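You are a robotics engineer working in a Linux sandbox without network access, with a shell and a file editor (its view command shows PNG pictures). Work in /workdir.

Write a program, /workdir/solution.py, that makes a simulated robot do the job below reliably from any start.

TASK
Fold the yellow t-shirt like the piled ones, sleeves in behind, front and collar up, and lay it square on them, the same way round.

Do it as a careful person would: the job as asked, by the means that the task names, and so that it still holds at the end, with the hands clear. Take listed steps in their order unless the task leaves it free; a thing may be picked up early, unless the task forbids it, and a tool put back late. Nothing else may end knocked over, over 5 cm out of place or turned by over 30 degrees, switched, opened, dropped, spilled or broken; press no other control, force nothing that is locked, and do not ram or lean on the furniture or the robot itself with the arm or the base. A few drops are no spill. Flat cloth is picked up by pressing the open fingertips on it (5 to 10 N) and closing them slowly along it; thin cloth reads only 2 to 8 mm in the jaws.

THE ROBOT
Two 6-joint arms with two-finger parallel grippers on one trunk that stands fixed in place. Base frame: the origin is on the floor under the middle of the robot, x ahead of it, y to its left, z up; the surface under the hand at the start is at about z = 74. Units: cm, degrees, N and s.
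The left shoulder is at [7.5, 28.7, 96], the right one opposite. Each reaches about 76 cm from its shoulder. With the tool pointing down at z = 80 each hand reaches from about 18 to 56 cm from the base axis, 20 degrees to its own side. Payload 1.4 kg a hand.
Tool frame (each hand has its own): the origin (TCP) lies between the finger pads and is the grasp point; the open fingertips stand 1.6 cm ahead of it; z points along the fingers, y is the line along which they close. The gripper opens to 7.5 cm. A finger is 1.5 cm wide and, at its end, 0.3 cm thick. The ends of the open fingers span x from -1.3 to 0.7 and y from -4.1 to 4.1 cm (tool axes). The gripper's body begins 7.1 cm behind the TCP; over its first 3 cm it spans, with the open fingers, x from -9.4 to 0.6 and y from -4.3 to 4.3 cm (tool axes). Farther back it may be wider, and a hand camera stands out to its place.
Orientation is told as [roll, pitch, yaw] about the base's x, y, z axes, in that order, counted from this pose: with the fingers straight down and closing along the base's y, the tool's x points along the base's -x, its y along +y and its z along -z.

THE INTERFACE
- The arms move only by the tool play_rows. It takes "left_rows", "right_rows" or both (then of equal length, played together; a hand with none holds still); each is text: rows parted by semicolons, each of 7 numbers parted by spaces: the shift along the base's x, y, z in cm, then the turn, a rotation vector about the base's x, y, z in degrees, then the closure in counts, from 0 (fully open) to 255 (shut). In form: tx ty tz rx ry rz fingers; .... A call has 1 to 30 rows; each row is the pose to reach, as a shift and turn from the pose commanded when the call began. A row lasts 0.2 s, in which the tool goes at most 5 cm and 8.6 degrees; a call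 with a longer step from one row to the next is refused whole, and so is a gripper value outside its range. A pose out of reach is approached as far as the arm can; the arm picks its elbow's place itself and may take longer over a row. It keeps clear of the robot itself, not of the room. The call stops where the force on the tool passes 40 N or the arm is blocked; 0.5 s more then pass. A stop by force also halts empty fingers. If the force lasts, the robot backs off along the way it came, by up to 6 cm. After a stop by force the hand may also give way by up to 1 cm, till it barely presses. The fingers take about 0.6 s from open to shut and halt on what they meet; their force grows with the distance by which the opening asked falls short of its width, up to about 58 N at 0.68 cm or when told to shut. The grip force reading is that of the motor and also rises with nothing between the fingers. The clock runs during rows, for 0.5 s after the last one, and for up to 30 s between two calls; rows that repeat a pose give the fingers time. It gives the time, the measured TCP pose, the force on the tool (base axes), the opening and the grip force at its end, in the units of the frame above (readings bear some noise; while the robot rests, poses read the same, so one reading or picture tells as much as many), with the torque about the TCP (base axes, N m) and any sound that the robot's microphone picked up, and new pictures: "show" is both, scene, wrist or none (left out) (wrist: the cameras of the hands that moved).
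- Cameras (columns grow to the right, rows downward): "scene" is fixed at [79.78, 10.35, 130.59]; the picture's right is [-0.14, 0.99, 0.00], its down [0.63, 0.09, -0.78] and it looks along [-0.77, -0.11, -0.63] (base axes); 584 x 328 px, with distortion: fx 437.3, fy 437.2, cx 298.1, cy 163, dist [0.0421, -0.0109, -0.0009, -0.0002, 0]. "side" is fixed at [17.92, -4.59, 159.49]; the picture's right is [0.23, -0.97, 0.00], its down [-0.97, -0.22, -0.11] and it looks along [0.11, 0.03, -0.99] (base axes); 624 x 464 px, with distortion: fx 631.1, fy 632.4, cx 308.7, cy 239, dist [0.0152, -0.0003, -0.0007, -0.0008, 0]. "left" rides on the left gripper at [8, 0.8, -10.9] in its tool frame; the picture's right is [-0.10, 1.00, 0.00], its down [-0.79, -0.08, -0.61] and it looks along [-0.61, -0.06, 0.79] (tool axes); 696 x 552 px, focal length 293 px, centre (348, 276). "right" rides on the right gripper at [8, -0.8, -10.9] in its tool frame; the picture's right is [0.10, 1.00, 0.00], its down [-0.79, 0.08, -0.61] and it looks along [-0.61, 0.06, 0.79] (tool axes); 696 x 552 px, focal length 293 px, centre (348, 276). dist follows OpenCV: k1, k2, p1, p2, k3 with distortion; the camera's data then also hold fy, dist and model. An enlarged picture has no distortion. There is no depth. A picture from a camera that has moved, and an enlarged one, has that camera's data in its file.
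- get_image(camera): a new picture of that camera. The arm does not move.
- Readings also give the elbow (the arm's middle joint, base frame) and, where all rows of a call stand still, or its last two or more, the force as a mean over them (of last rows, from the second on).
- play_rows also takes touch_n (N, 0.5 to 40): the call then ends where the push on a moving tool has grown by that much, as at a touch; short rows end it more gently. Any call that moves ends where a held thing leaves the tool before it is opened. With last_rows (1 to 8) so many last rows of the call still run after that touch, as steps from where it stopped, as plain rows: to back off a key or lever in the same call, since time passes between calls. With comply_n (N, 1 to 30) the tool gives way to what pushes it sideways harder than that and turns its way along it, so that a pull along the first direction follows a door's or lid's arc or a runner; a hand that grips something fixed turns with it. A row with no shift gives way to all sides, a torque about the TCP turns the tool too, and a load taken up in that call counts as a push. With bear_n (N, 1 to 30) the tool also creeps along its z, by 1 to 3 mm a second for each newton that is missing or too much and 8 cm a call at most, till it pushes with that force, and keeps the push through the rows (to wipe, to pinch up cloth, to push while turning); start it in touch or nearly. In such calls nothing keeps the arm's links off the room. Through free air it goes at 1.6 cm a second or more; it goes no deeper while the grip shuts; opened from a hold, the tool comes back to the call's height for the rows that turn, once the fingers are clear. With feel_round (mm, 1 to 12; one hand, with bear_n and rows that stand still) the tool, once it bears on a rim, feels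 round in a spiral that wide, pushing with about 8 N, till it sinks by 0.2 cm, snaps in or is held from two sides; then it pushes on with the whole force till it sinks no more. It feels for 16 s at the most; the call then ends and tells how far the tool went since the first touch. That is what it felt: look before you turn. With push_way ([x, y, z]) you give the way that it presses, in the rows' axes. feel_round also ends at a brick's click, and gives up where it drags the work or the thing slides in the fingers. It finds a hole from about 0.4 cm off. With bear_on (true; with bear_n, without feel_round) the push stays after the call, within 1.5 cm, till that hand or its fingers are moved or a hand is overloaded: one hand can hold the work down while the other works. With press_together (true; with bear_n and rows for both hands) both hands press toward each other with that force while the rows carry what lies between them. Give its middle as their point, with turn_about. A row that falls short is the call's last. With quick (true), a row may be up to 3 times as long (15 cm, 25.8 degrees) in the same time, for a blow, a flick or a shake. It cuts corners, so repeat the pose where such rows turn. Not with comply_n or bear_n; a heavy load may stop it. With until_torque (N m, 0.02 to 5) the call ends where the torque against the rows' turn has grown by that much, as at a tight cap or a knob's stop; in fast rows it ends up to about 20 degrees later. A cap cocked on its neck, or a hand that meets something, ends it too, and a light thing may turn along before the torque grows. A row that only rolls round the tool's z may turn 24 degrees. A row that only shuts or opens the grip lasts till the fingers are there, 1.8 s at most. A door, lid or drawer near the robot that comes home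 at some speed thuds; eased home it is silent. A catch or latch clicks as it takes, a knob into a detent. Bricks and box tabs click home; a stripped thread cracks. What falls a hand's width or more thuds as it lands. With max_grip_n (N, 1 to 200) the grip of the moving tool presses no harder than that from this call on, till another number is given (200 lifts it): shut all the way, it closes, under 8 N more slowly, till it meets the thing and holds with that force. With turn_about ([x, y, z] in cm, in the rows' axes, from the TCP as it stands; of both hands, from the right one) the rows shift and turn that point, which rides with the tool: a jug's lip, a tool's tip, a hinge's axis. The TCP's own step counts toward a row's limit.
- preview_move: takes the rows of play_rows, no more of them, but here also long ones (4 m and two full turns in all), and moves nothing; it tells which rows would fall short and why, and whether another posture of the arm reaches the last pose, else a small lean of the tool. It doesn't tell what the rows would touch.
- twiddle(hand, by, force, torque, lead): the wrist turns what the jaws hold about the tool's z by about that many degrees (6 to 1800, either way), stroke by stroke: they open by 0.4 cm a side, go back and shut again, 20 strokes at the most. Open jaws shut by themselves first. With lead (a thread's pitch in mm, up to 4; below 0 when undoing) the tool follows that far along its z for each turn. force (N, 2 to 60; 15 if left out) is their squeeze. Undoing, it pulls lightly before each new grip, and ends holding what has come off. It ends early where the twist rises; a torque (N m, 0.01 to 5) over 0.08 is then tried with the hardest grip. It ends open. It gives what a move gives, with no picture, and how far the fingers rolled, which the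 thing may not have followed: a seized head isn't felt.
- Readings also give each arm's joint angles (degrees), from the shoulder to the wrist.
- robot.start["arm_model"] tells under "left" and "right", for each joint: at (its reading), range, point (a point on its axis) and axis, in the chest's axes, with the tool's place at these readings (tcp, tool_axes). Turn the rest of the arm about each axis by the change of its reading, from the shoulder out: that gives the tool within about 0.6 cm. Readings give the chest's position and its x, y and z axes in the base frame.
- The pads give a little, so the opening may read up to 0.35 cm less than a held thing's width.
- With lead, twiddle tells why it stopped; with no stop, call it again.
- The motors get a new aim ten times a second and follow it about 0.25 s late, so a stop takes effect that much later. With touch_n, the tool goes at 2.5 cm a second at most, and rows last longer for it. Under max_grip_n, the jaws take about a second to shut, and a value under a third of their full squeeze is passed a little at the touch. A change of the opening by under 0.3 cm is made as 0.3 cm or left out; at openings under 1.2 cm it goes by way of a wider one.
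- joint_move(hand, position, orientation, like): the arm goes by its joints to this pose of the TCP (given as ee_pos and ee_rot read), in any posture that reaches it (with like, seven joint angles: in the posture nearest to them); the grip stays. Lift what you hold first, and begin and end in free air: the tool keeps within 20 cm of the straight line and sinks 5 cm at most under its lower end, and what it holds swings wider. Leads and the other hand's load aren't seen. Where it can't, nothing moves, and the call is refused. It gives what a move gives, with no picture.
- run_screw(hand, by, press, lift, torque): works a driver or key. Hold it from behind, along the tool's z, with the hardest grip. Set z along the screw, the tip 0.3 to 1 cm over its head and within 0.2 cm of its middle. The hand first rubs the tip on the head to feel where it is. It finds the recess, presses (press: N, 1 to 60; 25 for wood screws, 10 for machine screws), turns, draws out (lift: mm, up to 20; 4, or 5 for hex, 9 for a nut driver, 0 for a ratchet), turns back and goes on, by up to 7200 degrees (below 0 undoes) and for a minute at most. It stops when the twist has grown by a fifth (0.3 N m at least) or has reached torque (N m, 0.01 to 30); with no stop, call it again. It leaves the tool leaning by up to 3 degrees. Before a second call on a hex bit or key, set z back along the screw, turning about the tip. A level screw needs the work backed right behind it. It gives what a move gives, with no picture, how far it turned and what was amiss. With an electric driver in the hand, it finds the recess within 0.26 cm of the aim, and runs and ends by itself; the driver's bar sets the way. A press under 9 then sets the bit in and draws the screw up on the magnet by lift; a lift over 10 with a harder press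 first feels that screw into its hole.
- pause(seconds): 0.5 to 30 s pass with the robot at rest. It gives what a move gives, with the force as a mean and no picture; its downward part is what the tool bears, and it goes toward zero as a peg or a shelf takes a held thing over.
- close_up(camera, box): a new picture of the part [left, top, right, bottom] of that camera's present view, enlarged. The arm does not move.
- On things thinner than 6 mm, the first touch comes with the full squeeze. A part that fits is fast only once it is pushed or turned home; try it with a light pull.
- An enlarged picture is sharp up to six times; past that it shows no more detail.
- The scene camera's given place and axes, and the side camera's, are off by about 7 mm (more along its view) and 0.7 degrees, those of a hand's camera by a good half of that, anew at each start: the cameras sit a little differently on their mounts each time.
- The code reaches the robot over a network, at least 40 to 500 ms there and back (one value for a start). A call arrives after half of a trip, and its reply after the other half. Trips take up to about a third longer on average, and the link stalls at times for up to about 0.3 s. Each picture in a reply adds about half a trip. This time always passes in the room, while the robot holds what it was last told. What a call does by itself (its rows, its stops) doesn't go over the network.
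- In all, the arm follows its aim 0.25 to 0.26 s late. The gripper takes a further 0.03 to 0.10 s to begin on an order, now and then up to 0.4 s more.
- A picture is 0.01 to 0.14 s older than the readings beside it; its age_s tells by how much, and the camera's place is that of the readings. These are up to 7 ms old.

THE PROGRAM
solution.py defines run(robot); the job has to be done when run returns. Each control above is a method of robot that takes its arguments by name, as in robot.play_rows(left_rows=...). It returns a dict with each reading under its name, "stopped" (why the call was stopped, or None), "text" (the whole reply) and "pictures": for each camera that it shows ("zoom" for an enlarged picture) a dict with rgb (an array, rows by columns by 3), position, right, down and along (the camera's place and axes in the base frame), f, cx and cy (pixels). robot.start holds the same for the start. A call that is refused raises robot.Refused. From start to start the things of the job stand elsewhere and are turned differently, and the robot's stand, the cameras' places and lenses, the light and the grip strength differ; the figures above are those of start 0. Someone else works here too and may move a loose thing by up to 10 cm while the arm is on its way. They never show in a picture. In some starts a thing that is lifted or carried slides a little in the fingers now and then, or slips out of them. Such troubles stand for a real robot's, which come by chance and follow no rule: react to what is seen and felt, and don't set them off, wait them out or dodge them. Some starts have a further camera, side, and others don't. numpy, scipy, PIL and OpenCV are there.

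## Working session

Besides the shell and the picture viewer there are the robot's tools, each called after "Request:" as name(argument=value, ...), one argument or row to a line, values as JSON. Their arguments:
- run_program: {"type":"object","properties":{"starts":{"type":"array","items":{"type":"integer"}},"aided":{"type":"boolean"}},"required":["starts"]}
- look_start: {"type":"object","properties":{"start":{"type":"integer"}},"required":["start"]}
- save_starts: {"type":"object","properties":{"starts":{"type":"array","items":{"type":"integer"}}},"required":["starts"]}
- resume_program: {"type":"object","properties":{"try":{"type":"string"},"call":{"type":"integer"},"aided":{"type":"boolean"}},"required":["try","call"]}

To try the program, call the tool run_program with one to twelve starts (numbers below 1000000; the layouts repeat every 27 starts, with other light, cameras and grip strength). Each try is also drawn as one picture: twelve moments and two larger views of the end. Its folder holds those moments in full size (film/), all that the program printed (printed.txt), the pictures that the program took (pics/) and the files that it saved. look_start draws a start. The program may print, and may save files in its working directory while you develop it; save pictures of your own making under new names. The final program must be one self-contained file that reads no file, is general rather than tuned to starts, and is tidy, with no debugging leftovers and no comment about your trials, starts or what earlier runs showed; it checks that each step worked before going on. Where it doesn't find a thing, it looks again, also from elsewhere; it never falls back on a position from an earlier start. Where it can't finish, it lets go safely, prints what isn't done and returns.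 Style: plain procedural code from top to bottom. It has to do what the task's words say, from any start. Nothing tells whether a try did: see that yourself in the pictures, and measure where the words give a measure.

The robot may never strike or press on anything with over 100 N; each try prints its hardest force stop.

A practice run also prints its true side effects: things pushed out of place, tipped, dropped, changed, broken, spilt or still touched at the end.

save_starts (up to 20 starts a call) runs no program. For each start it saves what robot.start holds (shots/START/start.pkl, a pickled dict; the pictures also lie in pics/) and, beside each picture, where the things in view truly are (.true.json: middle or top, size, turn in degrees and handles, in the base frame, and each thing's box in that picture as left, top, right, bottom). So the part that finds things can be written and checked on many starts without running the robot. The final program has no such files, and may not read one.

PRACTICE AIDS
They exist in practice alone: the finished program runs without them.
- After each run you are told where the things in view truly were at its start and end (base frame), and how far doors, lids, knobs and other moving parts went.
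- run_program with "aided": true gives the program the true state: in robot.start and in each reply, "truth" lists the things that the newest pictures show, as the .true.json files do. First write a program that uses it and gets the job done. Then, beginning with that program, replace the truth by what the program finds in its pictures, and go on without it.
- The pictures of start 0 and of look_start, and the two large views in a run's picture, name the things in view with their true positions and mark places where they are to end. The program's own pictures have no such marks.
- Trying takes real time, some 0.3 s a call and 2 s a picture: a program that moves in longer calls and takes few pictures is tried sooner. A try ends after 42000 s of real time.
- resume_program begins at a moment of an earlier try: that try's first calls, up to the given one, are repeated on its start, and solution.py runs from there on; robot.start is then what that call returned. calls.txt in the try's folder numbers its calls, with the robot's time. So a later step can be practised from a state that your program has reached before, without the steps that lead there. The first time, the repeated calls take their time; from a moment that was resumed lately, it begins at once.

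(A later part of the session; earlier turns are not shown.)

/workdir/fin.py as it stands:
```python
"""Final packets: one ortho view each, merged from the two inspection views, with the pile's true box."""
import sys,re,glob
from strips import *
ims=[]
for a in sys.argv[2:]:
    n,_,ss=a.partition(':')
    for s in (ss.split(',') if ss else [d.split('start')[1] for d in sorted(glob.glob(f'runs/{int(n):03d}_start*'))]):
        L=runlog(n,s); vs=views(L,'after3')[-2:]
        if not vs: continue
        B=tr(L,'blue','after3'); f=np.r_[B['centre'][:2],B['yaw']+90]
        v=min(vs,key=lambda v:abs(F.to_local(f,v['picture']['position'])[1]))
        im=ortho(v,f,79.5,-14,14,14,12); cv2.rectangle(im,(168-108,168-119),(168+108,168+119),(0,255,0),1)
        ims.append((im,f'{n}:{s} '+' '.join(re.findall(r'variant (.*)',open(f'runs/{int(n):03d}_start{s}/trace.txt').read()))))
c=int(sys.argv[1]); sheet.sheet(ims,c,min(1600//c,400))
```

Request:
run_program(
  starts=[12,15,16,19,2,25,3,8,1,5,22,7],
  aided=true,
)

```text
start 12: the program ran to its end; ended at 219 s after 112 calls; force stops 0; side effects: none; picture: runs/022_start12/film.png
truly, at the start (base frame, cm): yellow t-shirt middle [45.2, 1.9, 74.2], its own corners (two of the hem, then the upper outer ends) [[24.9, 17.3, 74.2], [24.5, -12.8, 74.2], [54.9, -21.3, 74.3], [55.6, 24.7, 74.3]], the middle of its top edge [63.2, 1.6, 74.2], 100% lying open; folded blue t-shirt middle [43.2, -41.2, 77.0], turned -60.0 degrees; folded red t-shirt middle [43.2, -40.6, 75.0], turned -62.0 degrees
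truly, at the end (base frame, cm): yellow t-shirt middle [46.5, -1.5, 74.9], its own corners (two of the hem, then the upper outer ends) [[27.4, 0.8, 74.2], [28.9, -4.7, 74.2], [57.4, 5.3, 74.1], [54.5, -7.5, 74.6]], the middle of its top edge [62.0, -3.3, 74.2], 42% lying open; folded blue t-shirt middle [43.3, -40.9, 77.0], turned -59.0 degrees; folded red t-shirt middle [43.6, -40.8, 75.0], turned -61.0 degrees; washing basket middle [56.8, 44.8, 77.5], turned -90.0 degrees
5.5 Not done: the t-shirt couldn't be pinched, so it is not folded and not on the pile.

start 15: the program ran to its end; ended at 230 s after 113 calls; force stops 0; side effects: none; picture: runs/022_start15/film.png
truly, at the start (base frame, cm): yellow t-shirt middle [41.5, -5.9, 74.2], its own corners (two of the hem, then the upper outer ends) [[20.9, 9.1, 74.2], [21.0, -21.0, 74.2], [51.6, -28.9, 74.3], [51.5, 17.1, 74.3]], the middle of its top edge [59.5, -5.8, 74.2], 100% lying open; folded blue t-shirt middle [42.1, -49.3, 77.0], turned -68.0 degrees; folded red t-shirt middle [42.3, -48.3, 75.0], turned -71.0 degrees; washing basket middle [51.8, 34.8, 77.5], turned -90.0 degrees
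truly, at the end (base frame, cm): yellow t-shirt middle [41.6, -49.6, 79.7], its own corners (two of the hem, then the upper outer ends) [[43.2, -42.7, 78.6], [48.2, -51.2, 79.3], [44.1, -46.6, 78.6], [49.6, -50.6, 79.7]], the middle of its top edge [51.6, -45.7, 78.2], 27% lying open; folded blue t-shirt middle [42.5, -49.0, 77.0], turned -63.0 degrees; folded red t-shirt middle [43.0, -48.4, 75.0], turned -66.0 degrees; washing basket middle [51.8, 34.8, 77.5], turned -90.0 degrees
5.5 The folded t-shirt measures 20.3 by 19.0 cm; its edges are up to 1.3 cm off the pile's.

start 16: the program ran to its end; ended at 223 s after 106 calls; force stops 0; side effects: none; picture: runs/022_start16/film.png
truly, at the start (base frame, cm): yellow t-shirt middle [40.1, 10.1, 74.2], its own corners (two of the hem, then the upper outer ends) [[18.9, 24.2, 74.2], [20.3, -5.8, 74.2], [51.2, -12.4, 74.3], [49.1, 33.6, 74.3]], the middle of its top edge [58.1, 10.9, 74.2], 100% lying open; folded blue t-shirt middle [27.8, -30.3, 77.0], turned -69.0 degrees; folded red t-shirt middle [28.0, -29.2, 75.0], turned -71.0 degrees; washing basket middle [46.8, 49.8, 77.5], turned -90.0 degrees
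truly, at the end (base frame, cm): yellow t-shirt middle [30.5, -30.6, 79.6], its own corners (two of the hem, then the upper outer ends) [[33.7, -22.9, 78.5], [36.3, -28.5, 78.5], [35.6, -25.6, 78.2], [37.3, -33.7, 80.0]], the middle of its top edge [40.0, -26.1, 78.2], 28% lying open; folded blue t-shirt middle [31.2, -30.3, 77.0], turned -69.0 degrees; folded red t-shirt middle [31.4, -29.2, 75.0], turned -71.0 degrees; washing basket middle [46.8, 49.8, 77.5], turned -90.0 degrees
4.6 The folded t-shirt measures 20.7 by 18.3 cm; its edges are up to 1.6 cm off the pile's.

start 19: the program ran to its end; ended at 181 s after 93 calls; force stops 0; side effects: none; picture: runs/022_start19/film.png
truly, at the start (base frame, cm): yellow t-shirt middle [41.2, 10.0, 74.2], its own corners (two of the hem, then the upper outer ends) [[18.0, 20.5, 74.2], [24.2, -8.9, 74.2], [55.8, -10.4, 74.3], [46.3, 34.6, 74.3]], the middle of its top edge [58.8, 13.7, 74.2], 100% lying open; folded blue t-shirt middle [32.9, -33.1, 77.0], turned -52.0 degrees; washing basket middle [46.8, 49.8, 77.5], turned -90.0 degrees; folded red t-shirt middle [32.8, -32.9, 75.0], turned -55.0 degrees
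truly, at the end (base frame, cm): yellow t-shirt middle [33.2, -34.4, 79.9], its own corners (two of the hem, then the upper outer ends) [[35.6, -25.8, 78.5], [41.6, -31.4, 78.6], [35.8, -31.8, 78.7], [40.0, -35.1, 80.2]], the middle of its top edge [40.9, -28.7, 78.2], 24% lying open; folded blue t-shirt middle [32.9, -33.1, 77.0], turned -52.0 degrees; folded red t-shirt middle [32.8, -32.9, 75.0], turned -55.0 degrees; washing basket middle [46.8, 49.8, 77.5], turned -90.0 degrees
4.6 The folded t-shirt measures 20.2 by 17.1 cm; its edges are up to 1.2 cm off the pile's.

start 2: the program ran to its end; ended at 207 s after 105 calls; force stops 0; side effects: none; picture: runs/022_start2/film.png
truly, at the start (base frame, cm): yellow t-shirt middle [41.5, 1.6, 74.2], its own corners (two of the hem, then the upper outer ends) [[20.3, 15.7, 74.2], [21.7, -14.4, 74.2], [52.6, -20.9, 74.3], [50.5, 25.1, 74.3]], the middle of its top edge [59.5, 2.5, 74.2], 100% lying open; folded blue t-shirt middle [30.3, -39.5, 77.0], turned -64.0 degrees; folded red t-shirt middle [30.5, -38.5, 75.0], turned -67.0 degrees; washing basket middle [46.8, 44.8, 77.5], turned -90.0 degrees
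truly, at the end (base frame, cm): yellow t-shirt middle [32.8, -39.9, 79.6], its own corners (two of the hem, then the upper outer ends) [[38.0, -30.6, 78.8], [40.9, -39.4, 79.6], [38.2, -35.7, 78.9], [39.5, -42.5, 80.5]], the middle of its top edge [41.2, -36.0, 78.3], 26% lying open; folded blue t-shirt middle [32.3, -39.5, 77.0], turned -65.0 degrees; folded red t-shirt middle [32.4, -38.5, 75.0], turned -67.0 degrees; washing basket middle [46.8, 44.8, 77.5], turned -90.0 degrees
4.6 The folded t-shirt measures 19.5 by 18.7 cm; its edges are up to 1.8 cm off the pile's.

start 25: the program ran to its end; ended at 202 s after 114 calls; force stops 0; side effects: none; picture: runs/022_start25/film.png
truly, at the start (base frame, cm): yellow t-shirt middle [42.8, 1.7, 74.2], its own corners (two of the hem, then the upper outer ends) [[22.8, 17.4, 74.2], [21.8, -12.7, 74.2], [52.1, -21.6, 74.3], [53.6, 24.4, 74.3]], the middle of its top edge [60.8, 1.1, 74.2], 100% lying open; folded blue t-shirt middle [44.1, -41.9, 77.0], turned -95.0 degrees; folded red t-shirt middle [44.6, -41.4, 75.0], turned -98.0 degrees
truly, at the end (base frame, cm): yellow t-shirt middle [43.9, -42.4, 79.9], its own corners (two of the hem, then the upper outer ends) [[50.8, -39.6, 78.8], [51.5, -43.3, 80.1], [48.7, -44.9, 81.3], [48.4, -45.7, 81.6]], the middle of its top edge [53.3, -42.9, 78.8], 25% lying open; folded blue t-shirt middle [45.3, -42.3, 77.0], turned -91.0 degrees; folded red t-shirt middle [45.9, -42.1, 75.0], turned -94.0 degrees; washing basket middle [51.8, 44.8, 77.5], turned -90.0 degrees
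4.6 The folded t-shirt measures 19.9 by 16.2 cm; its edges are up to 0.7 cm off the pile's.

start 3: the program ran to its end; ended at 239 s after 113 calls; force stops 0; side effects: none; picture: runs/022_start3/film.png
truly, at the start (base frame, cm): yellow t-shirt middle [38.9, 0.1, 74.2], its own corners (two of the hem, then the upper outer ends) [[17.7, 14.1, 74.2], [19.2, -15.9, 74.2], [50.1, -22.3, 74.3], [47.8, 23.6, 74.3]], the middle of its top edge [56.9, 1.0, 74.2], 100% lying open; folded blue t-shirt middle [38.0, -43.0, 77.0], turned -62.0 degrees; folded red t-shirt middle [38.1, -42.2, 75.0], turned -65.0 degrees
truly, at the end (base frame, cm): yellow t-shirt middle [37.8, -42.2, 79.5], its own corners (two of the hem, then the upper outer ends) [[40.8, -36.1, 79.1], [43.8, -41.5, 78.5], [42.3, -36.7, 78.2], [46.3, -38.6, 78.2]], the middle of its top edge [47.6, -38.9, 77.5], 29% lying open; folded blue t-shirt middle [37.9, -42.8, 77.0], turned -63.0 degrees; folded red t-shirt middle [38.2, -42.4, 75.0], turned -66.0 degrees; washing basket middle [51.8, 39.8, 77.5], turned -90.0 degrees
5.5 The folded t-shirt measures 20.3 by 19.6 cm; its edges are up to 2.1 cm off the pile's.

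start 8: the program ran to its end; ended at 224 s after 113 calls; force stops 0; side effects: none; picture: runs/022_start8/film.png
truly, at the start (base frame, cm): yellow t-shirt middle [41.8, -1.7, 74.2], its own corners (two of the hem, then the upper outer ends) [[23.0, 15.4, 74.2], [19.8, -14.6, 74.2], [49.4, -25.7, 74.3], [54.2, 20.1, 74.3]], the middle of its top edge [59.7, -3.6, 74.2], 100% lying open; folded blue t-shirt middle [38.2, -43.9, 77.0], turned -56.0 degrees; folded red t-shirt middle [38.2, -43.5, 75.0], turned -59.0 degrees; washing basket middle [51.8, 39.8, 77.5], turned -90.0 degrees
truly, at the end (base frame, cm): yellow t-shirt middle [38.5, -43.8, 79.6], its own corners (two of the hem, then the upper outer ends) [[40.1, -39.6, 78.3], [43.0, -40.9, 78.3], [44.6, -38.0, 78.2], [46.6, -43.4, 79.3]], the middle of its top edge [48.1, -39.4, 77.2], 29% lying open; folded blue t-shirt middle [38.4, -43.7, 77.0], turned -55.0 degrees; folded red t-shirt middle [38.5, -43.6, 75.0], turned -58.0 degrees; washing basket middle [51.8, 39.8, 77.5], turned -90.0 degrees
5.5 The folded t-shirt measures 20.7 by 18.6 cm; its edges are up to 2.2 cm off the pile's.

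start 1: the program ran to its end; ended at 160 s after 92 calls; force stops 0; side effects: none; picture: runs/022_start1/film.png
truly, at the start (base frame, cm): yellow t-shirt middle [39.9, 2.8, 74.2], its own corners (two of the hem, then the upper outer ends) [[20.2, 18.9, 74.2], [18.6, -11.1, 74.2], [48.7, -20.7, 74.3], [51.2, 25.2, 74.3]], the middle of its top edge [57.9, 1.8, 74.2], 100% lying open; folded blue t-shirt middle [33.4, -41.2, 77.0], turned -65.0 degrees; folded red t-shirt middle [33.6, -40.2, 75.0], turned -68.0 degrees; washing basket middle [46.8, 44.8, 77.5], turned -90.0 degrees
truly, at the end (base frame, cm): yellow t-shirt middle [33.6, -40.7, 79.6], its own corners (two of the hem, then the upper outer ends) [[39.9, -34.0, 79.1], [42.2, -39.6, 79.2], [36.5, -37.6, 78.7], [39.5, -44.0, 80.2]], the middle of its top edge [42.3, -36.7, 78.5], 24% lying open; folded blue t-shirt middle [33.4, -41.2, 77.0], turned -65.0 degrees; folded red t-shirt middle [33.6, -40.2, 75.0], turned -68.0 degrees; washing basket middle [46.8, 44.8, 77.5], turned -90.0 degrees
4.6 The folded t-shirt measures 19.6 by 17.2 cm; its edges are up to 1.4 cm off the pile's.

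start 5: the program ran to its end; ended at 169 s after 95 calls; force stops 0; side effects: none; picture: runs/022_start5/film.png
truly, at the start (base frame, cm): yellow t-shirt middle [41.1, 13.8, 74.2], its own corners (two of the hem, then the upper outer ends) [[22.4, 31.0, 74.2], [19.0, 1.1, 74.2], [48.5, -10.2, 74.3], [53.7, 35.5, 74.3]], the middle of its top edge [59.0, 11.7, 74.2], 100% lying open; folded blue t-shirt middle [38.4, -31.8, 77.0], turned -86.0 degrees; folded red t-shirt middle [38.9, -31.2, 75.0], turned -89.0 degrees
truly, at the end (base frame, cm): yellow t-shirt middle [36.9, -31.5, 79.8], its own corners (two of the hem, then the upper outer ends) [[44.2, -25.8, 78.5], [42.6, -31.7, 79.3], [42.2, -30.6, 78.3], [43.1, -34.9, 80.2]], the middle of its top edge [47.3, -30.0, 78.2], 28% lying open; folded blue t-shirt middle [38.4, -31.8, 77.0], turned -86.0 degrees; folded red t-shirt middle [38.9, -31.2, 75.0], turned -89.0 degrees; washing basket middle [46.8, 54.8, 77.5], turned -90.0 degrees
5.5 The folded t-shirt measures 20.7 by 18.0 cm; its edges are up to 1.2 cm off the pile's.

start 22: the program ran to its end; ended at 172 s after 93 calls; force stops 0; side effects: none; picture: runs/022_start22/film.png
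truly, at the start (base frame, cm): yellow t-shirt middle [48.1, 5.1, 74.2], its own corners (two of the hem, then the upper outer ends) [[25.7, 17.2, 74.2], [29.8, -12.7, 74.2], [61.2, -16.3, 74.3], [54.9, 29.2, 74.3]], the middle of its top edge [65.9, 7.5, 74.2], 100% lying open; folded blue t-shirt middle [36.9, -35.7, 77.0], turned -75.0 degrees; folded red t-shirt middle [37.3, -34.7, 75.0], turned -78.0 degrees
truly, at the end (base frame, cm): yellow t-shirt middle [36.0, -35.6, 79.7], its own corners (two of the hem, then the upper outer ends) [[41.2, -27.9, 79.8], [45.3, -38.2, 78.7], [38.8, -29.3, 79.3], [42.2, -38.4, 80.0]], the middle of its top edge [45.5, -33.8, 78.2], 25% lying open; folded blue t-shirt middle [36.9, -35.7, 77.0], turned -75.0 degrees; folded red t-shirt middle [37.3, -34.7, 75.0], turned -78.0 degrees; washing basket middle [56.8, 44.8, 77.5], turned -90.0 degrees
5.5 The folded t-shirt measures 19.6 by 17.3 cm; its edges are up to 0.6 cm off the pile's.

start 7: the program ran to its end; ended at 204 s after 114 calls; force stops 0; side effects: none; picture: runs/022_start7/film.png
truly, at the start (base frame, cm): yellow t-shirt middle [46.0, 0.3, 74.2], its own corners (two of the hem, then the upper outer ends) [[24.8, 14.4, 74.2], [26.2, -15.7, 74.2], [57.1, -22.2, 74.3], [55.0, 23.8, 74.3]], the middle of its top edge [64.0, 1.2, 74.2], 100% lying open; folded blue t-shirt middle [40.0, -42.8, 77.0], turned -81.0 degrees; folded red t-shirt middle [40.5, -41.8, 75.0], turned -83.0 degrees
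truly, at the end (base frame, cm): yellow t-shirt middle [38.5, -42.6, 79.7], its own corners (two of the hem, then the upper outer ends) [[45.3, -38.7, 78.5], [46.0, -44.4, 79.0], [42.2, -43.4, 81.0], [45.8, -42.9, 79.6]], the middle of its top edge [48.2, -42.0, 78.2], 26% lying open; folded blue t-shirt middle [39.8, -43.3, 77.0], turned -86.0 degrees; folded red t-shirt middle [40.5, -42.4, 75.0], turned -87.0 degrees; washing basket middle [56.8, 39.8, 77.5], turned -90.0 degrees
4.6 The folded t-shirt measures 19.4 by 18.5 cm; its edges are up to 2.1 cm off the pile's.
```

```bash
cd /workdir; grep -v "^    [lr] tip" runs/022_start12/trace.txt | cut -c1-200 | sed -n 20,200p | grep -v "^#" ; grep -A2 "pinch2" runs/022_start12/trace.txt | cut -c1-170 | head -120
```

```text
held left 0.36 37.4
located [24.85 -3.96  0.9 ] [-6.05, 30.0] 0.32 other 1.0
grips ('left', 'right') {'left': array([ 0.,  0., 10.]), 'right': array([  4.,   0., -38.])} [  0. -41.  10.] 1.9
grips ('left', 'right') {'left': array([  1.,  -0., -24.]), 'right': array([1., 0., 5.])} [  1. -29. -13.] 1.4
held left 0.34 36.6
held right 0.31 37.1
located [26.24 -3.14  3.11] [-5.24, 7.45] 1.13 other 6.6
pilefit [ 42.56 -40.49  30.08] 0.48
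pilefit [ 42.79 -40.78  30.42] 0.19
slide [ 42.79 -40.78  30.42] [ 40.26 -36.46  30.42] -1 true [ 43.2 -41.2  77.   30. ] [ 43.2 -40.6  75.   28. ]
pilefit [ 40.22 -35.93  28.36] 0.2
slid [-2.57  4.85 -2.07] true [ 40.6 -36.4  77.   28. ] [ 40.9 -36.1  75.   26. ]
grips ('right', 'left') {'right': array([-86.,  -0.,  11.]), 'left': array([-87.,   0., -40.])} [-87.  -0.  26.] 0.4
held right 0.6 34.0
slide [ 40.22 -35.93  28.36] [ 42.79 -40.78  30.42] 1.0 true [ 40.6 -36.4  77.   28. ] [ 40.9 -36.1  75.   26. ]
top [ 42.9  -40.4   31.05] true [ 43.3 -40.9  77.   31. ] [ 43.6 -40.8  75.   29. ]
#41 [pinch2] play_rows n=5 t=72.7 real=1002
    l tip=[58.68  4.99 74.95] rot=[ -0.8 -24.1   0.5] F=[5.3, -2.7, 6.3] gap=3.98 g=0.0
#42 [pinch2] play_rows n=4 t=74.2 real=1058
    l tip=[58.63  5.01 74.85] rot=[ -0.8 -24.    0.5] F=[-1.33, -0.1, 7.27] gap=4.0 g=0.1
#43 [pinch2] play_rows n=1 t=76.8 real=1160
    l tip=[59.3   4.85 74.82] rot=[ -1.  -25.4   0.8] F=[3.3, -2.8, 10.6] gap=0.34 g=36.6
held left 0.34 36.6
#44 [pinch2] play_rows n=5 t=78.6 real=1243
    l tip=[59.02  5.28 74.93] rot=[-26.4 -13.3   7.4] F=[0.7, -0.3, 2.9] gap=0.34 g=35.1
    r tip=[28.31 -6.05 82.66] rot=[0.2 3.4 0.5] F=[-2.7, -2.4, 0.0] gap=3.98 g=0.1
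#45 [pinch2] play_rows n=4 t=80.2 real=1319
    l tip=[59.02  5.17 74.96] rot=[-30.1 -11.7   7.6] F=[-8.4, 2.1, 1.4] gap=0.34 g=35.7
    r tip=[27.66  4.26 78.02] rot=[1.1 3.  0.6] F=[-2.6, -3.9, 0.7] gap=3.98 g=0.0
#46 [pinch2] pause n=0 t=81.3 real=1372
    l tip=[59.    5.16 74.96] rot=[-30.2 -11.6   7.6] F=[-7.54, 2.01, 2.71] gap=0.34 g=35.4
    r tip=[27.67  4.32 78.03] rot=[1.1 3.  0.3] F=[-2.59, -3.85, 0.71] gap=3.98 g=0.1
#47 [pinch2] play_rows n=4 t=82.9 real=1432
    r tip=[27.54  4.83 74.6 ] rot=[0.4 3.7 0.3] F=[-3.1, -5.1, 3.0] gap=3.98 g=0.0
#48 [pinch2] play_rows n=4 t=84.4 real=1494
    r tip=[27.5   4.86 74.5 ] rot=[0.3 3.8 0.3] F=[-1.73, -4.6, 7.71] gap=3.95 g=0.2
#49 [pinch2] play_rows n=1 t=86.7 real=1607
    r tip=[27.38  5.18 74.5 ] rot=[1.1 4.5 0.2] F=[-0.5, -1.3, 10.2] gap=0.31 g=37.1
held right 0.31 37.1
```

View /workdir/runs/022_start12/film.png

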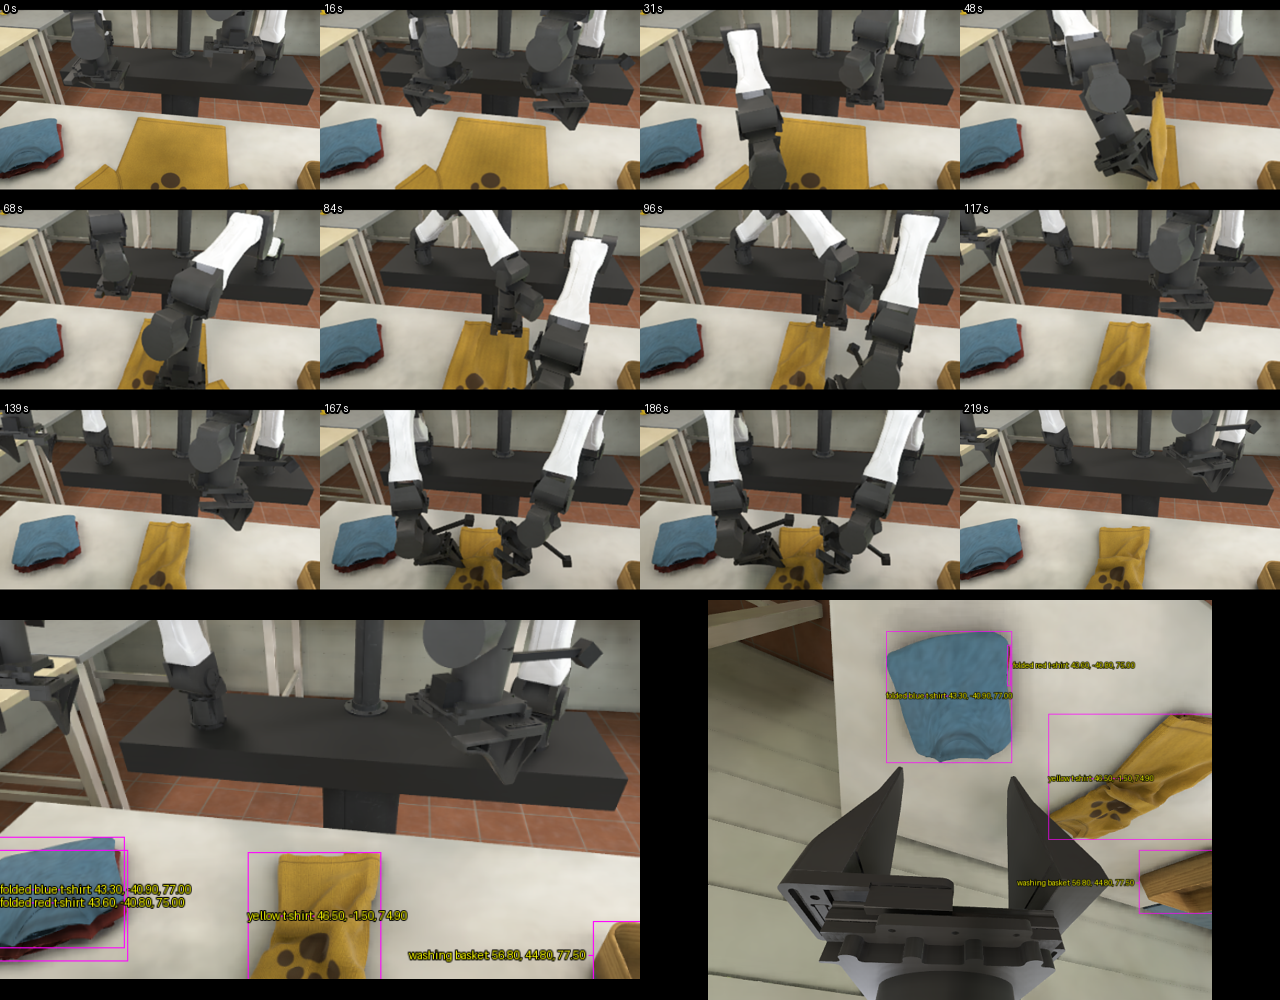

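```bash
cd /workdir && python fin.py 4 022:15,16,19,2,25,3,8,1,5,22,7; python asg.py 022:15,16,19,2,25,3,8,1,5,22,7; python slv.py 022:15,16,19,2,25,3,8,1,5,22,7; python wid.py 022:15,16,19,2,25,3,8,1,5,22,7
```

```text
022: 16 xy[ 19.0   9.0] | far l tips[  8.0   8.7] th 0.33 0.30 edge[  nan   8.2   8.2] mat[  8.2   9.1] | far l tips[  9.3   8.8] th 0.36 0.33 edge[  6.4   6.6   6.5] mat[  8.6   8.6]
022: 19 xy[ 21.2   5.4] | far l tips[  8.1   8.9] th 0.32 0.28 edge[  nan   8.3   7.8] mat[  8.5   9.0] | far l tips[  9.2   8.7] th 0.32 0.32 edge[  7.3   7.3   7.4] mat[  8.9   9.3]
022:  5 xy[ 20.8  15.9] | far l tips[  7.9   8.7] th 0.34 0.31 edge[  nan   8.6   8.2] mat[  8.7   9.0] | far l tips[  9.4   8.6] th 0.36 0.36 edge[  6.5   6.6   7.3] mat[  8.7   8.9]
022: 22 xy[ 27.2   2.1] | far l tips[  8.0   8.9] th 0.32 0.32 edge[  7.0   7.4   6.7] mat[  8.1   8.2] | far l tips[  9.2   8.8] th 0.32 0.32 edge[  6.0   5.7   7.2] mat[  8.1   9.8]
022:  2 xy[ 20.2   0.9] | far r tips[  8.6   7.9] th 0.36 0.32 edge[  6.6   7.8   9.3] mat[  7.9   9.7] | far l tips[  9.1   8.6] th 0.32 0.36 edge[  5.3   5.6   6.4] mat[  7.6   8.4]
022: 25 xy[ 23.0   2.8] | far r tips[  8.7   7.9] th 0.31 0.31 edge[  7.2   7.6   8.0] mat[  9.1   8.8] | far l tips[  9.3   8.6] th 0.26 0.34 edge[  6.9   7.9   8.3] mat[  8.0   9.7]
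022:  3 xy[ 18.5  -1.3] | far r tips[  8.6   8.1] th 0.31 0.29 edge[  nan   7.5   8.1] mat[  8.2   8.6] | far l tips[  9.1   8.9] th 0.31 0.32 edge[  4.5   6.5   6.7] mat[  8.6   8.7]
022:  8 xy[ 20.8   0.0] | far r tips[  8.6   7.9] th 0.34 0.31 edge[  6.9   7.6   8.0] mat[  8.0   8.9] | far l tips[  9.3   8.7] th 0.34 0.34 edge[  6.6   6.8   7.6] mat[  8.3   9.4]
022:  1 xy[ 19.1   3.9] | far r tips[  8.5   8.0] th 0.32 0.29 edge[  7.6   nan   8.0] mat[  8.4   8.5] | far l tips[  9.3   8.5] th 0.32 0.36 edge[  6.4   6.2   nan] mat[  8.3   8.9]
022:  7 xy[ 26.3  -0.4] | far r tips[  8.7   7.8] th 0.29 0.29 edge[  6.8   7.0   7.8] mat[  8.1   8.7] | far l tips[  9.4   8.3] th 0.30 0.33 edge[  6.3   6.7   7.7] mat[  7.9  11.0]
022: 15 xy[ 20.8  -6.0] | far r tips[  8.8   7.9] th 0.29 0.32 edge[  nan   7.0   7.1] mat[  8.0   8.2] | far r tips[  8.6   9.6] th 0.29 0.34 edge[  7.7   7.9   7.6] mat[  9.1   9.4]
022: 15 |1 e -6.9 hemR -1.0 slR[ 31.4   7.0] top 1.9 |2 e -6.4 8.2 hemL  3.1 hemR -1.1 slR[ 31.2   7.8] slL[ 31.0  -4.6] top 2.5 |3 nk -0.9 hem[  5.5  -4.5] sl[  1.5  -4.5] ext[  8.7  -7.7]
022: 16 |1 e -7.7 hemR -1.2 slR[ 31.9   5.0] top 2.1 |2 e -7.2 7.6 hemL  2.1 hemR -0.7 slR[ 32.1   5.5] slL[ 30.4  -6.1] top 2.2 |3 nk  0.8 hem[  6.0  -0.1] sl[  2.8  -5.4] ext[  8.3  -8.8]
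022: 19 |1 e -7.7 hemR -1.9 slR[ 30.8   5.2] top 1.8 |2 e -6.5 7.8 hemL  2.7 hemR -0.4 slR[ 31.1   7.3] slL[ 32.3  -4.6] top 2.6 |3 nk -1.5 hem[  4.1  -4.0] sl[ -0.8  -5.9] ext[  6.8  -9.0]
022:  2 |1 e -7.1 hemR -0.6 slR[ 33.0   4.0] top 2.0 |2 e -6.1 7.7 hemL  0.0 hemR -2.2 slR[ 33.3   4.7] slL[ 32.1  -6.5] top 2.8 |3 nk -0.6 hem[  5.7  -3.5] sl[  1.0  -5.8] ext[  8.7 -10.1]
022: 25 |1 e -7.5 hemR -3.0 slR[ 31.9   5.8] top 2.0 |2 e -6.9 8.4 hemL  0.9 hemR -3.2 slR[ 32.0  -4.6] slL[ 31.6  -3.9] top 2.5 |3 nk -0.4 hem[  2.9  -0.8] sl[ -2.5  -3.3] ext[  8.0  -7.7]
022:  3 |1 e -6.8 hemR -1.3 slR[ 31.5   6.0] top 2.0 |2 e -6.3 7.9 hemL  2.1 hemR -0.8 slR[ 31.6   6.6] slL[ 32.3  -5.8] top 2.6 |3 nk -0.5 hem[  4.7  -1.5] sl[  3.5   0.1] ext[ 10.8  -8.1]
022:  8 |1 e -6.9 hemR -1.0 slR[ 31.9   5.5] top 2.0 |2 e -6.3 7.1 hemL  1.6 hemR  0.9 slR[ 32.1   7.8] slL[ 32.2  -4.4] top 2.5 |3 nk -2.1 hem[  2.3  -0.4] sl[  1.1  -4.4] ext[  7.6 -10.7]
022:  1 |1 e -6.7 hemR -1.6 slR[ 31.2   6.3] top 2.0 |2 e -6.4 8.2 hemL  1.5 hemR -3.1 slR[ 30.8   3.1] slL[ 32.9  -5.6] top 2.6 |3 nk  0.3 hem[  3.8  -2.3] sl[  2.0  -5.1] ext[  8.7  -8.2]
022:  5 |1 e -7.9 hemR -2.3 slR[ 31.5   5.4] top 1.8 |2 e -7.2 7.7 hemL  2.4 hemR -2.0 slR[ 31.4   5.8] slL[ 30.9  -5.5] top 2.3 |3 nk  1.2 hem[  5.6  -0.2] sl[  0.9  -3.4] ext[  9.6  -7.6]
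022: 22 |1 e -6.8 hemR -1.0 slR[ 31.2   7.0] top 1.8 |2 e -6.6 6.7 hemL  1.1 hemR -1.4 slR[ 31.2   8.1] slL[ 32.1  -3.8] top 2.9 |3 nk -0.4 hem[  6.4  -4.6] sl[  5.7  -4.0] ext[  8.1  -7.1]
022:  7 |1 e -6.6 hemR -1.2 slR[ 31.9   5.8] top 1.9 |2 e -6.3 8.0 hemL  0.6 hemR -2.5 slR[ 29.0  -2.5] slL[ 31.9  -1.2] top 3.4 |3 nk  0.9 hem[  4.4  -1.5] sl[ -0.2   0.1] ext[ 10.3  -7.7]
022: 15 5.5 strip [ 14.8  14.5  14.5] margin [  3.0   2.5] final L [  6.3   8.1   9.3   8.4] R [  7.3   8.0   8.6   8.9] W [ 13.6  16.0  17.8  17.3] th 0.66 0.73
022: 16 4.6 strip [ 13.8  15.2  14.9] margin [  3.8   3.0] final L [  nan   8.0   9.2   8.7] R [  7.5   7.6   8.2   8.6] W [  nan  15.6  17.5  17.3] th 0.69 0.63
022: 19 4.6 strip [  nan  14.4  15.5] margin [  3.5   2.5] final L [  4.7   nan   nan   7.2] R [  9.0   9.1   9.6   9.6] W [ 13.7   nan   nan  16.8] th 0.59 0.66
022:  2 4.6 strip [ 13.7  14.1  14.9] margin [  3.6   2.4] final L [  7.5   8.2   8.7   8.9] R [  6.7   7.4   8.6   9.4] W [ 14.2  15.6  17.3  18.2] th 0.58 0.58
022: 25 4.6 strip [ 15.6  16.7  15.9] margin [  4.2   4.3] final L [  nan   nan   7.8   8.0] R [  7.7   7.7   7.6   7.7] W [  nan   nan  15.4  15.6] th 0.77 0.62
022:  3 5.5 strip [  nan  14.6  15.2] margin [  2.4   2.5] final L [  nan   7.8   8.6   9.8] R [  7.6   8.0   8.3   8.9] W [  nan  15.8  17.0  18.7] th 0.56 0.61
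022:  8 5.5 strip [ 13.2  15.9  15.8] margin [  2.8   3.1] final L [  7.4   7.8   7.9   7.4] R [  7.5   8.1   9.4  10.4] W [ 14.9  15.9  17.3  17.8] th 0.53 0.59
022:  1 4.6 strip [ 14.9  14.8  16.4] margin [  3.6   2.9] final L [  nan   7.5   nan   8.3] R [  7.3   7.6   8.0   8.2] W [  nan  15.0   nan  16.4] th 0.68 0.61
022:  5 5.5 strip [  nan  16.2  17.0] margin [  2.7   4.3] final L [  7.3   7.8   8.5   8.9] R [  8.1   8.3   8.2   8.2] W [ 15.5  16.1  16.8  17.2] th 0.66 0.63
022: 22 5.5 strip [ 14.0  13.4  14.3] margin [  1.8   2.2] final L [  nan   8.0   8.4   8.8] R [  6.4   6.9   7.8   7.7] W [  nan  14.9  16.2  16.5] th 0.44 0.62
022:  7 4.6 strip [ 13.9  14.5  15.2] margin [  3.5   2.7] final L [  7.5   8.1   9.2  10.5] R [  7.1   7.5   7.5   7.9] W [ 14.6  15.6  16.7  18.4] th 0.63 0.64
```

View /workdir/v.png

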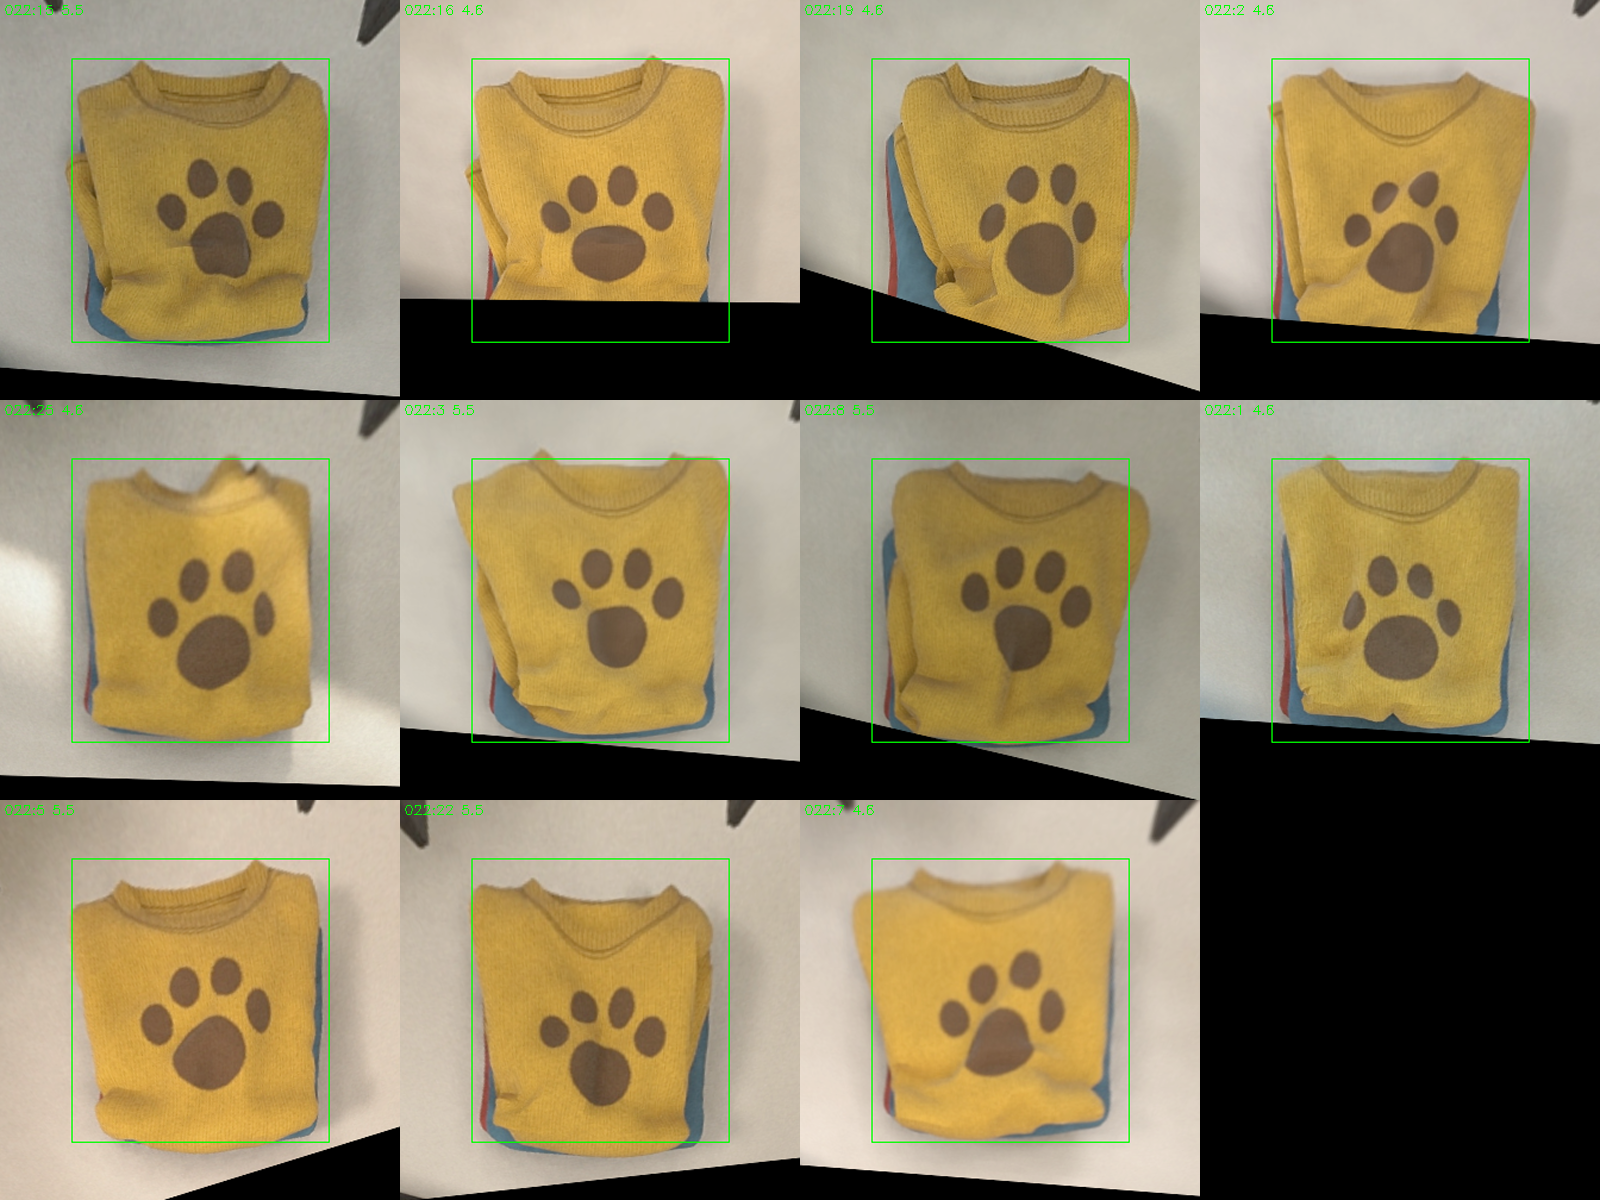

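```bash
cd /workdir && grep -A2 "pinch3" runs/022_start12/trace.txt | grep -v "^--" | cut -c1-170 | head -90; grep "^held\|^located" runs/022_start12/trace.txt
```

```text
#79 [pinch3] play_rows n=5 t=148.7 real=2041
    r tip=[45.26 -5.88 75.24] rot=[  1.7  10.2 -86.6] F=[-1.1, -0.9, 2.0] gap=7.2 g=0.1
#80 [pinch3] play_rows n=4 t=150.3 real=2082
    r tip=[45.34 -5.61 74.44] rot=[  1.7  11.1 -86.6] F=[-0.4, -1.07, 4.55] gap=7.2 g=0.1
#81 [pinch3] play_rows n=1 t=154.3 real=2236
    r tip=[45.65 -4.98 74.38] rot=[  2.4  12.8 -86.4] F=[-3.5, -1.8, 10.4] gap=0.6 g=34.0
held right 0.6 34.0
#82 [pinch3] play_rows n=7 t=156.5 real=2308
    l tip=[44.26  5.8  78.48] rot=[ -1.3 -40.7 -86.8] F=[-3.8, 1.4, 0.8] gap=7.2 g=0.0
    r tip=[45.41 -5.79 75.08] rot=[  1.3  25.2 -88.1] F=[2.9, 1.8, -1.9] gap=0.6 g=34.8
#83 [pinch3] pause n=0 t=157.7 real=2360
    l tip=[44.43  5.68 78.5 ] rot=[ -1.2 -40.8 -86.6] F=[-3.8, 1.08, 1.22] gap=7.2 g=0.1
    r tip=[45.41 -5.79 75.08] rot=[  1.3  25.2 -88.1] F=[3.28, 1.29, -1.13] gap=0.6 g=34.5
#84 [pinch3] play_rows n=4 t=159.2 real=2448
    l tip=[44.47  4.6  75.09] rot=[ -1.4 -40.8 -86.5] F=[-0.1, -0.1, 1.9] gap=7.2 g=0.0
#85 [pinch3] play_rows n=4 t=160.7 real=2528
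    l tip=[44.59  4.2  74.7 ] rot=[ -2.  -42.1 -85.8] F=[-1.68, 2.05, 7.04] gap=7.2 g=0.7
#86 [pinch3] play_rows n=1 t=164.0 real=2664
    l tip=[44.45  3.66 74.74] rot=[ -2.6 -43.6 -85.6] F=[-5.7, 1.5, 8.2] gap=0.26 g=60.3
#87 [pinch3] play_rows n=3 t=165.5 real=2725
    l tip=[45.51  3.65 74.9 ] rot=[  1.1 -43.4 -87.8] F=[0.5, -0.4, 5.3] gap=7.18 g=0.0
#88 [pinch3] play_rows n=3 t=166.8 real=2777
    l tip=[44.7   4.52 76.31] rot=[ -1.2 -41.  -85.7] F=[0.6, -0.8, -2.2] gap=7.18 g=0.0
#89 [pinch3] play_rows n=3 t=168.2 real=2827
    l tip=[44.57  4.62 75.08] rot=[ -1.9 -40.7 -85.2] F=[-1.1, 0.6, 1.9] gap=7.18 g=0.0
#90 [pinch3] play_rows n=4 t=169.7 real=2888
    l tip=[44.51  4.53 74.62] rot=[ -2.4 -41.2 -84.9] F=[-3.74, 3.44, 10.42] gap=7.15 g=0.1
#91 [pinch3] play_rows n=1 t=172.9 real=3018
    l tip=[44.98  4.47 74.69] rot=[ -1.  -41.5 -86. ] F=[1.5, 3.2, 9.1] gap=0.0 g=45.8
#92 [pinch3] play_rows n=3 t=175.6 real=3117
    l tip=[46.4   4.4  74.96] rot=[  3.7 -41.6 -89.1] F=[1.1, 1.7, 3.8] gap=7.15 g=0.1
#93 [pinch3] play_rows n=3 t=177.0 real=3165
    l tip=[45.    4.83 76.38] rot=[ -0.2 -40.1 -86.7] F=[-0.1, 1.3, -2.3] gap=7.18 g=0.0
#94 [pinch3] play_rows n=3 t=178.3 real=3206
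    l tip=[44.71  4.94 75.23] rot=[ -1.  -39.8 -86.2] F=[-1.1, 0.8, 1.4] gap=7.18 g=0.1
#95 [pinch3] play_rows n=4 t=179.8 real=3248
    l tip=[44.66  4.89 74.55] rot=[ -1.6 -40.4 -85.9] F=[-3.74, 3.87, 9.9] gap=7.15 g=0.0
#96 [pinch3] play_rows n=1 t=183.1 real=3329
    l tip=[44.88  4.7  74.64] rot=[ -1.1 -40.9 -86. ] F=[-3.1, 2.9, 9.7] gap=0.0 g=26.9
#97 [pinch3] play_rows n=3 t=185.7 real=3380
    l tip=[42.29  4.66 74.97] rot=[-10.7 -41.2 -79.4] F=[-7.6, 6.3, 22.0] gap=7.1 g=0.1
#98 [pinch3] play_rows n=3 t=187.0 real=3409
    l tip=[44.54  4.67 76.49] rot=[ -2.3 -40.8 -84.7] F=[-0.2, 0.1, -2.2] gap=7.2 g=0.0
#99 [pinch3] play_rows n=2 t=188.1 real=3430
    l tip=[44.69  4.62 76.59] rot=[ -1.8 -40.8 -85.2] F=[1.55, -0.13, -2.26] gap=7.2 g=0.1
    r tip=[45.44 -5.79 75.16] rot=[  1.4  25.3 -88. ] F=[0.51, 0.3, -0.72] gap=0.6 g=34.3
held right 0.34 37.0
held left 0.36 37.4
located [24.85 -3.96  0.9 ] [-6.05, 30.0] 0.32 other 1.0
held left 0.34 36.6
held right 0.31 37.1
located [26.24 -3.14  3.11] [-5.24, 7.45] 1.13 other 6.6
held right 0.6 34.0
```

```bash
cd /workdir && cat wid.py; ls runs/022_start15/film; cat > hang.py <<'E'
import sys,re,glob,os,cv2,numpy as np
tiles=[]
for n in sys.argv[1:]:
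  for d in sorted(glob.glob(f'runs/{int(n):03d}_start*')):
    T=open(d+'/trace.txt').read()
    t=lambda tag:[float(x) for x in re.findall(r'\['+tag+r'\] \w+ n=\d+ t=([\d.]+)',T)]
    a=t('way3_1'); b=t('way3_2')
    if not a or not b: continue
    for f in sorted(glob.glob(d+'/film/*')):
        m=re.search(r'(\d+(\.\d+)?)s',os.path.basename(f))
        if m and a[-1]-2<float(m.group(1))<b[-1]+3:
            im=cv2.imread(f); im=cv2.resize(im,(640,360)); cv2.putText(im,d[5:]+f' {float(m.group(1))-a[-1]:.0f}',(5,20),0,0.6,(0,255,0),2); tiles.append(im)
print(len(tiles)); tiles=tiles[:9]
while len(tiles)%3: tiles.append(tiles[0]*0)
cv2.imwrite('v2.png',np.vstack([np.hstack(tiles[i:i+3]) for i in range(0,len(tiles),3)]))
E
python hang.py 22 21
```

```text
import sys,re,glob
from strips import *
np.set_printoptions(precision=1,suppress=True,linewidth=220,formatter={'float':lambda x:f'{x:5.1f}'})
def prof(vs,f,z,us):
    out=[]
    E=[(F.to_local(f,F.on_plane(v,v['shirt'][1],z)),F.to_local(f,v['picture']['position'])[1]) for v in vs]
    for sg in(1,-1):
        row=[]
        for u in us:
            c=[(-sg*cam,np.percentile(sg*e[m,1],70)) for e,cam in E for m in [(abs(e[:,0]-u)<1.3)&(sg*e[:,1]>3)] if m.sum()>3]
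            row.append(min(c)[1] if c else np.nan)
        out.append(row)
    return np.array(out)
def ang(r,h): return F.Rotation.from_matrix(F.tip_pose(h,*F.read_pose(r,h))[1]@F.DOWN).as_euler('ZXY',degrees=True)
for a in sys.argv[1:]:
    n,_,ss=a.partition(':')
    for s in (ss.split(',') if ss else [d.split('start')[1] for d in sorted(glob.glob(f'runs/{int(n):03d}_start*'))]):
        L=runlog(n,s); T=open(f'runs/{int(n):03d}_start{s}/trace.txt').read(); B=tr(L,'blue','after3')
        if not B: continue
        f2=np.array(re.findall(r'located \[(.*?)\]',T)[-1].split(),float); f=np.r_[B['centre'][:2],B['yaw']+90]
        a=prof(views(L,'after2')[-2:],f2,74.6,(2.5,19,33.5)); b=prof(views(L,'after3')[-2:],f,79.3,(-6.5,-3,1,5.5))
        P=[r for t,r in L if t=='pinch3'][-1]; g=[F.to_local(f2,F.tip_pose(h,*F.read_pose(P,h))[0])[1] for h in F.HANDS]
        print(f'{n}:{s:>3}',*re.findall(r'variant (.*)',T),'strip',a.sum(0),'margin',np.array([a[0,1]-g[0],a[1,1]+g[1]]),'final L',b[0],'R',b[1],'W',b.sum(0),'th',P['left_finger_gap'],P['right_finger_gap'])
00_0s.png
01_17s.png
02_36s.png
03_48s.png
04_70s.png
05_87s.png
06_104s.png
07_126s.png
08_153s.png
09_172s.png
10_204s.png
11_230s.png
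11
```

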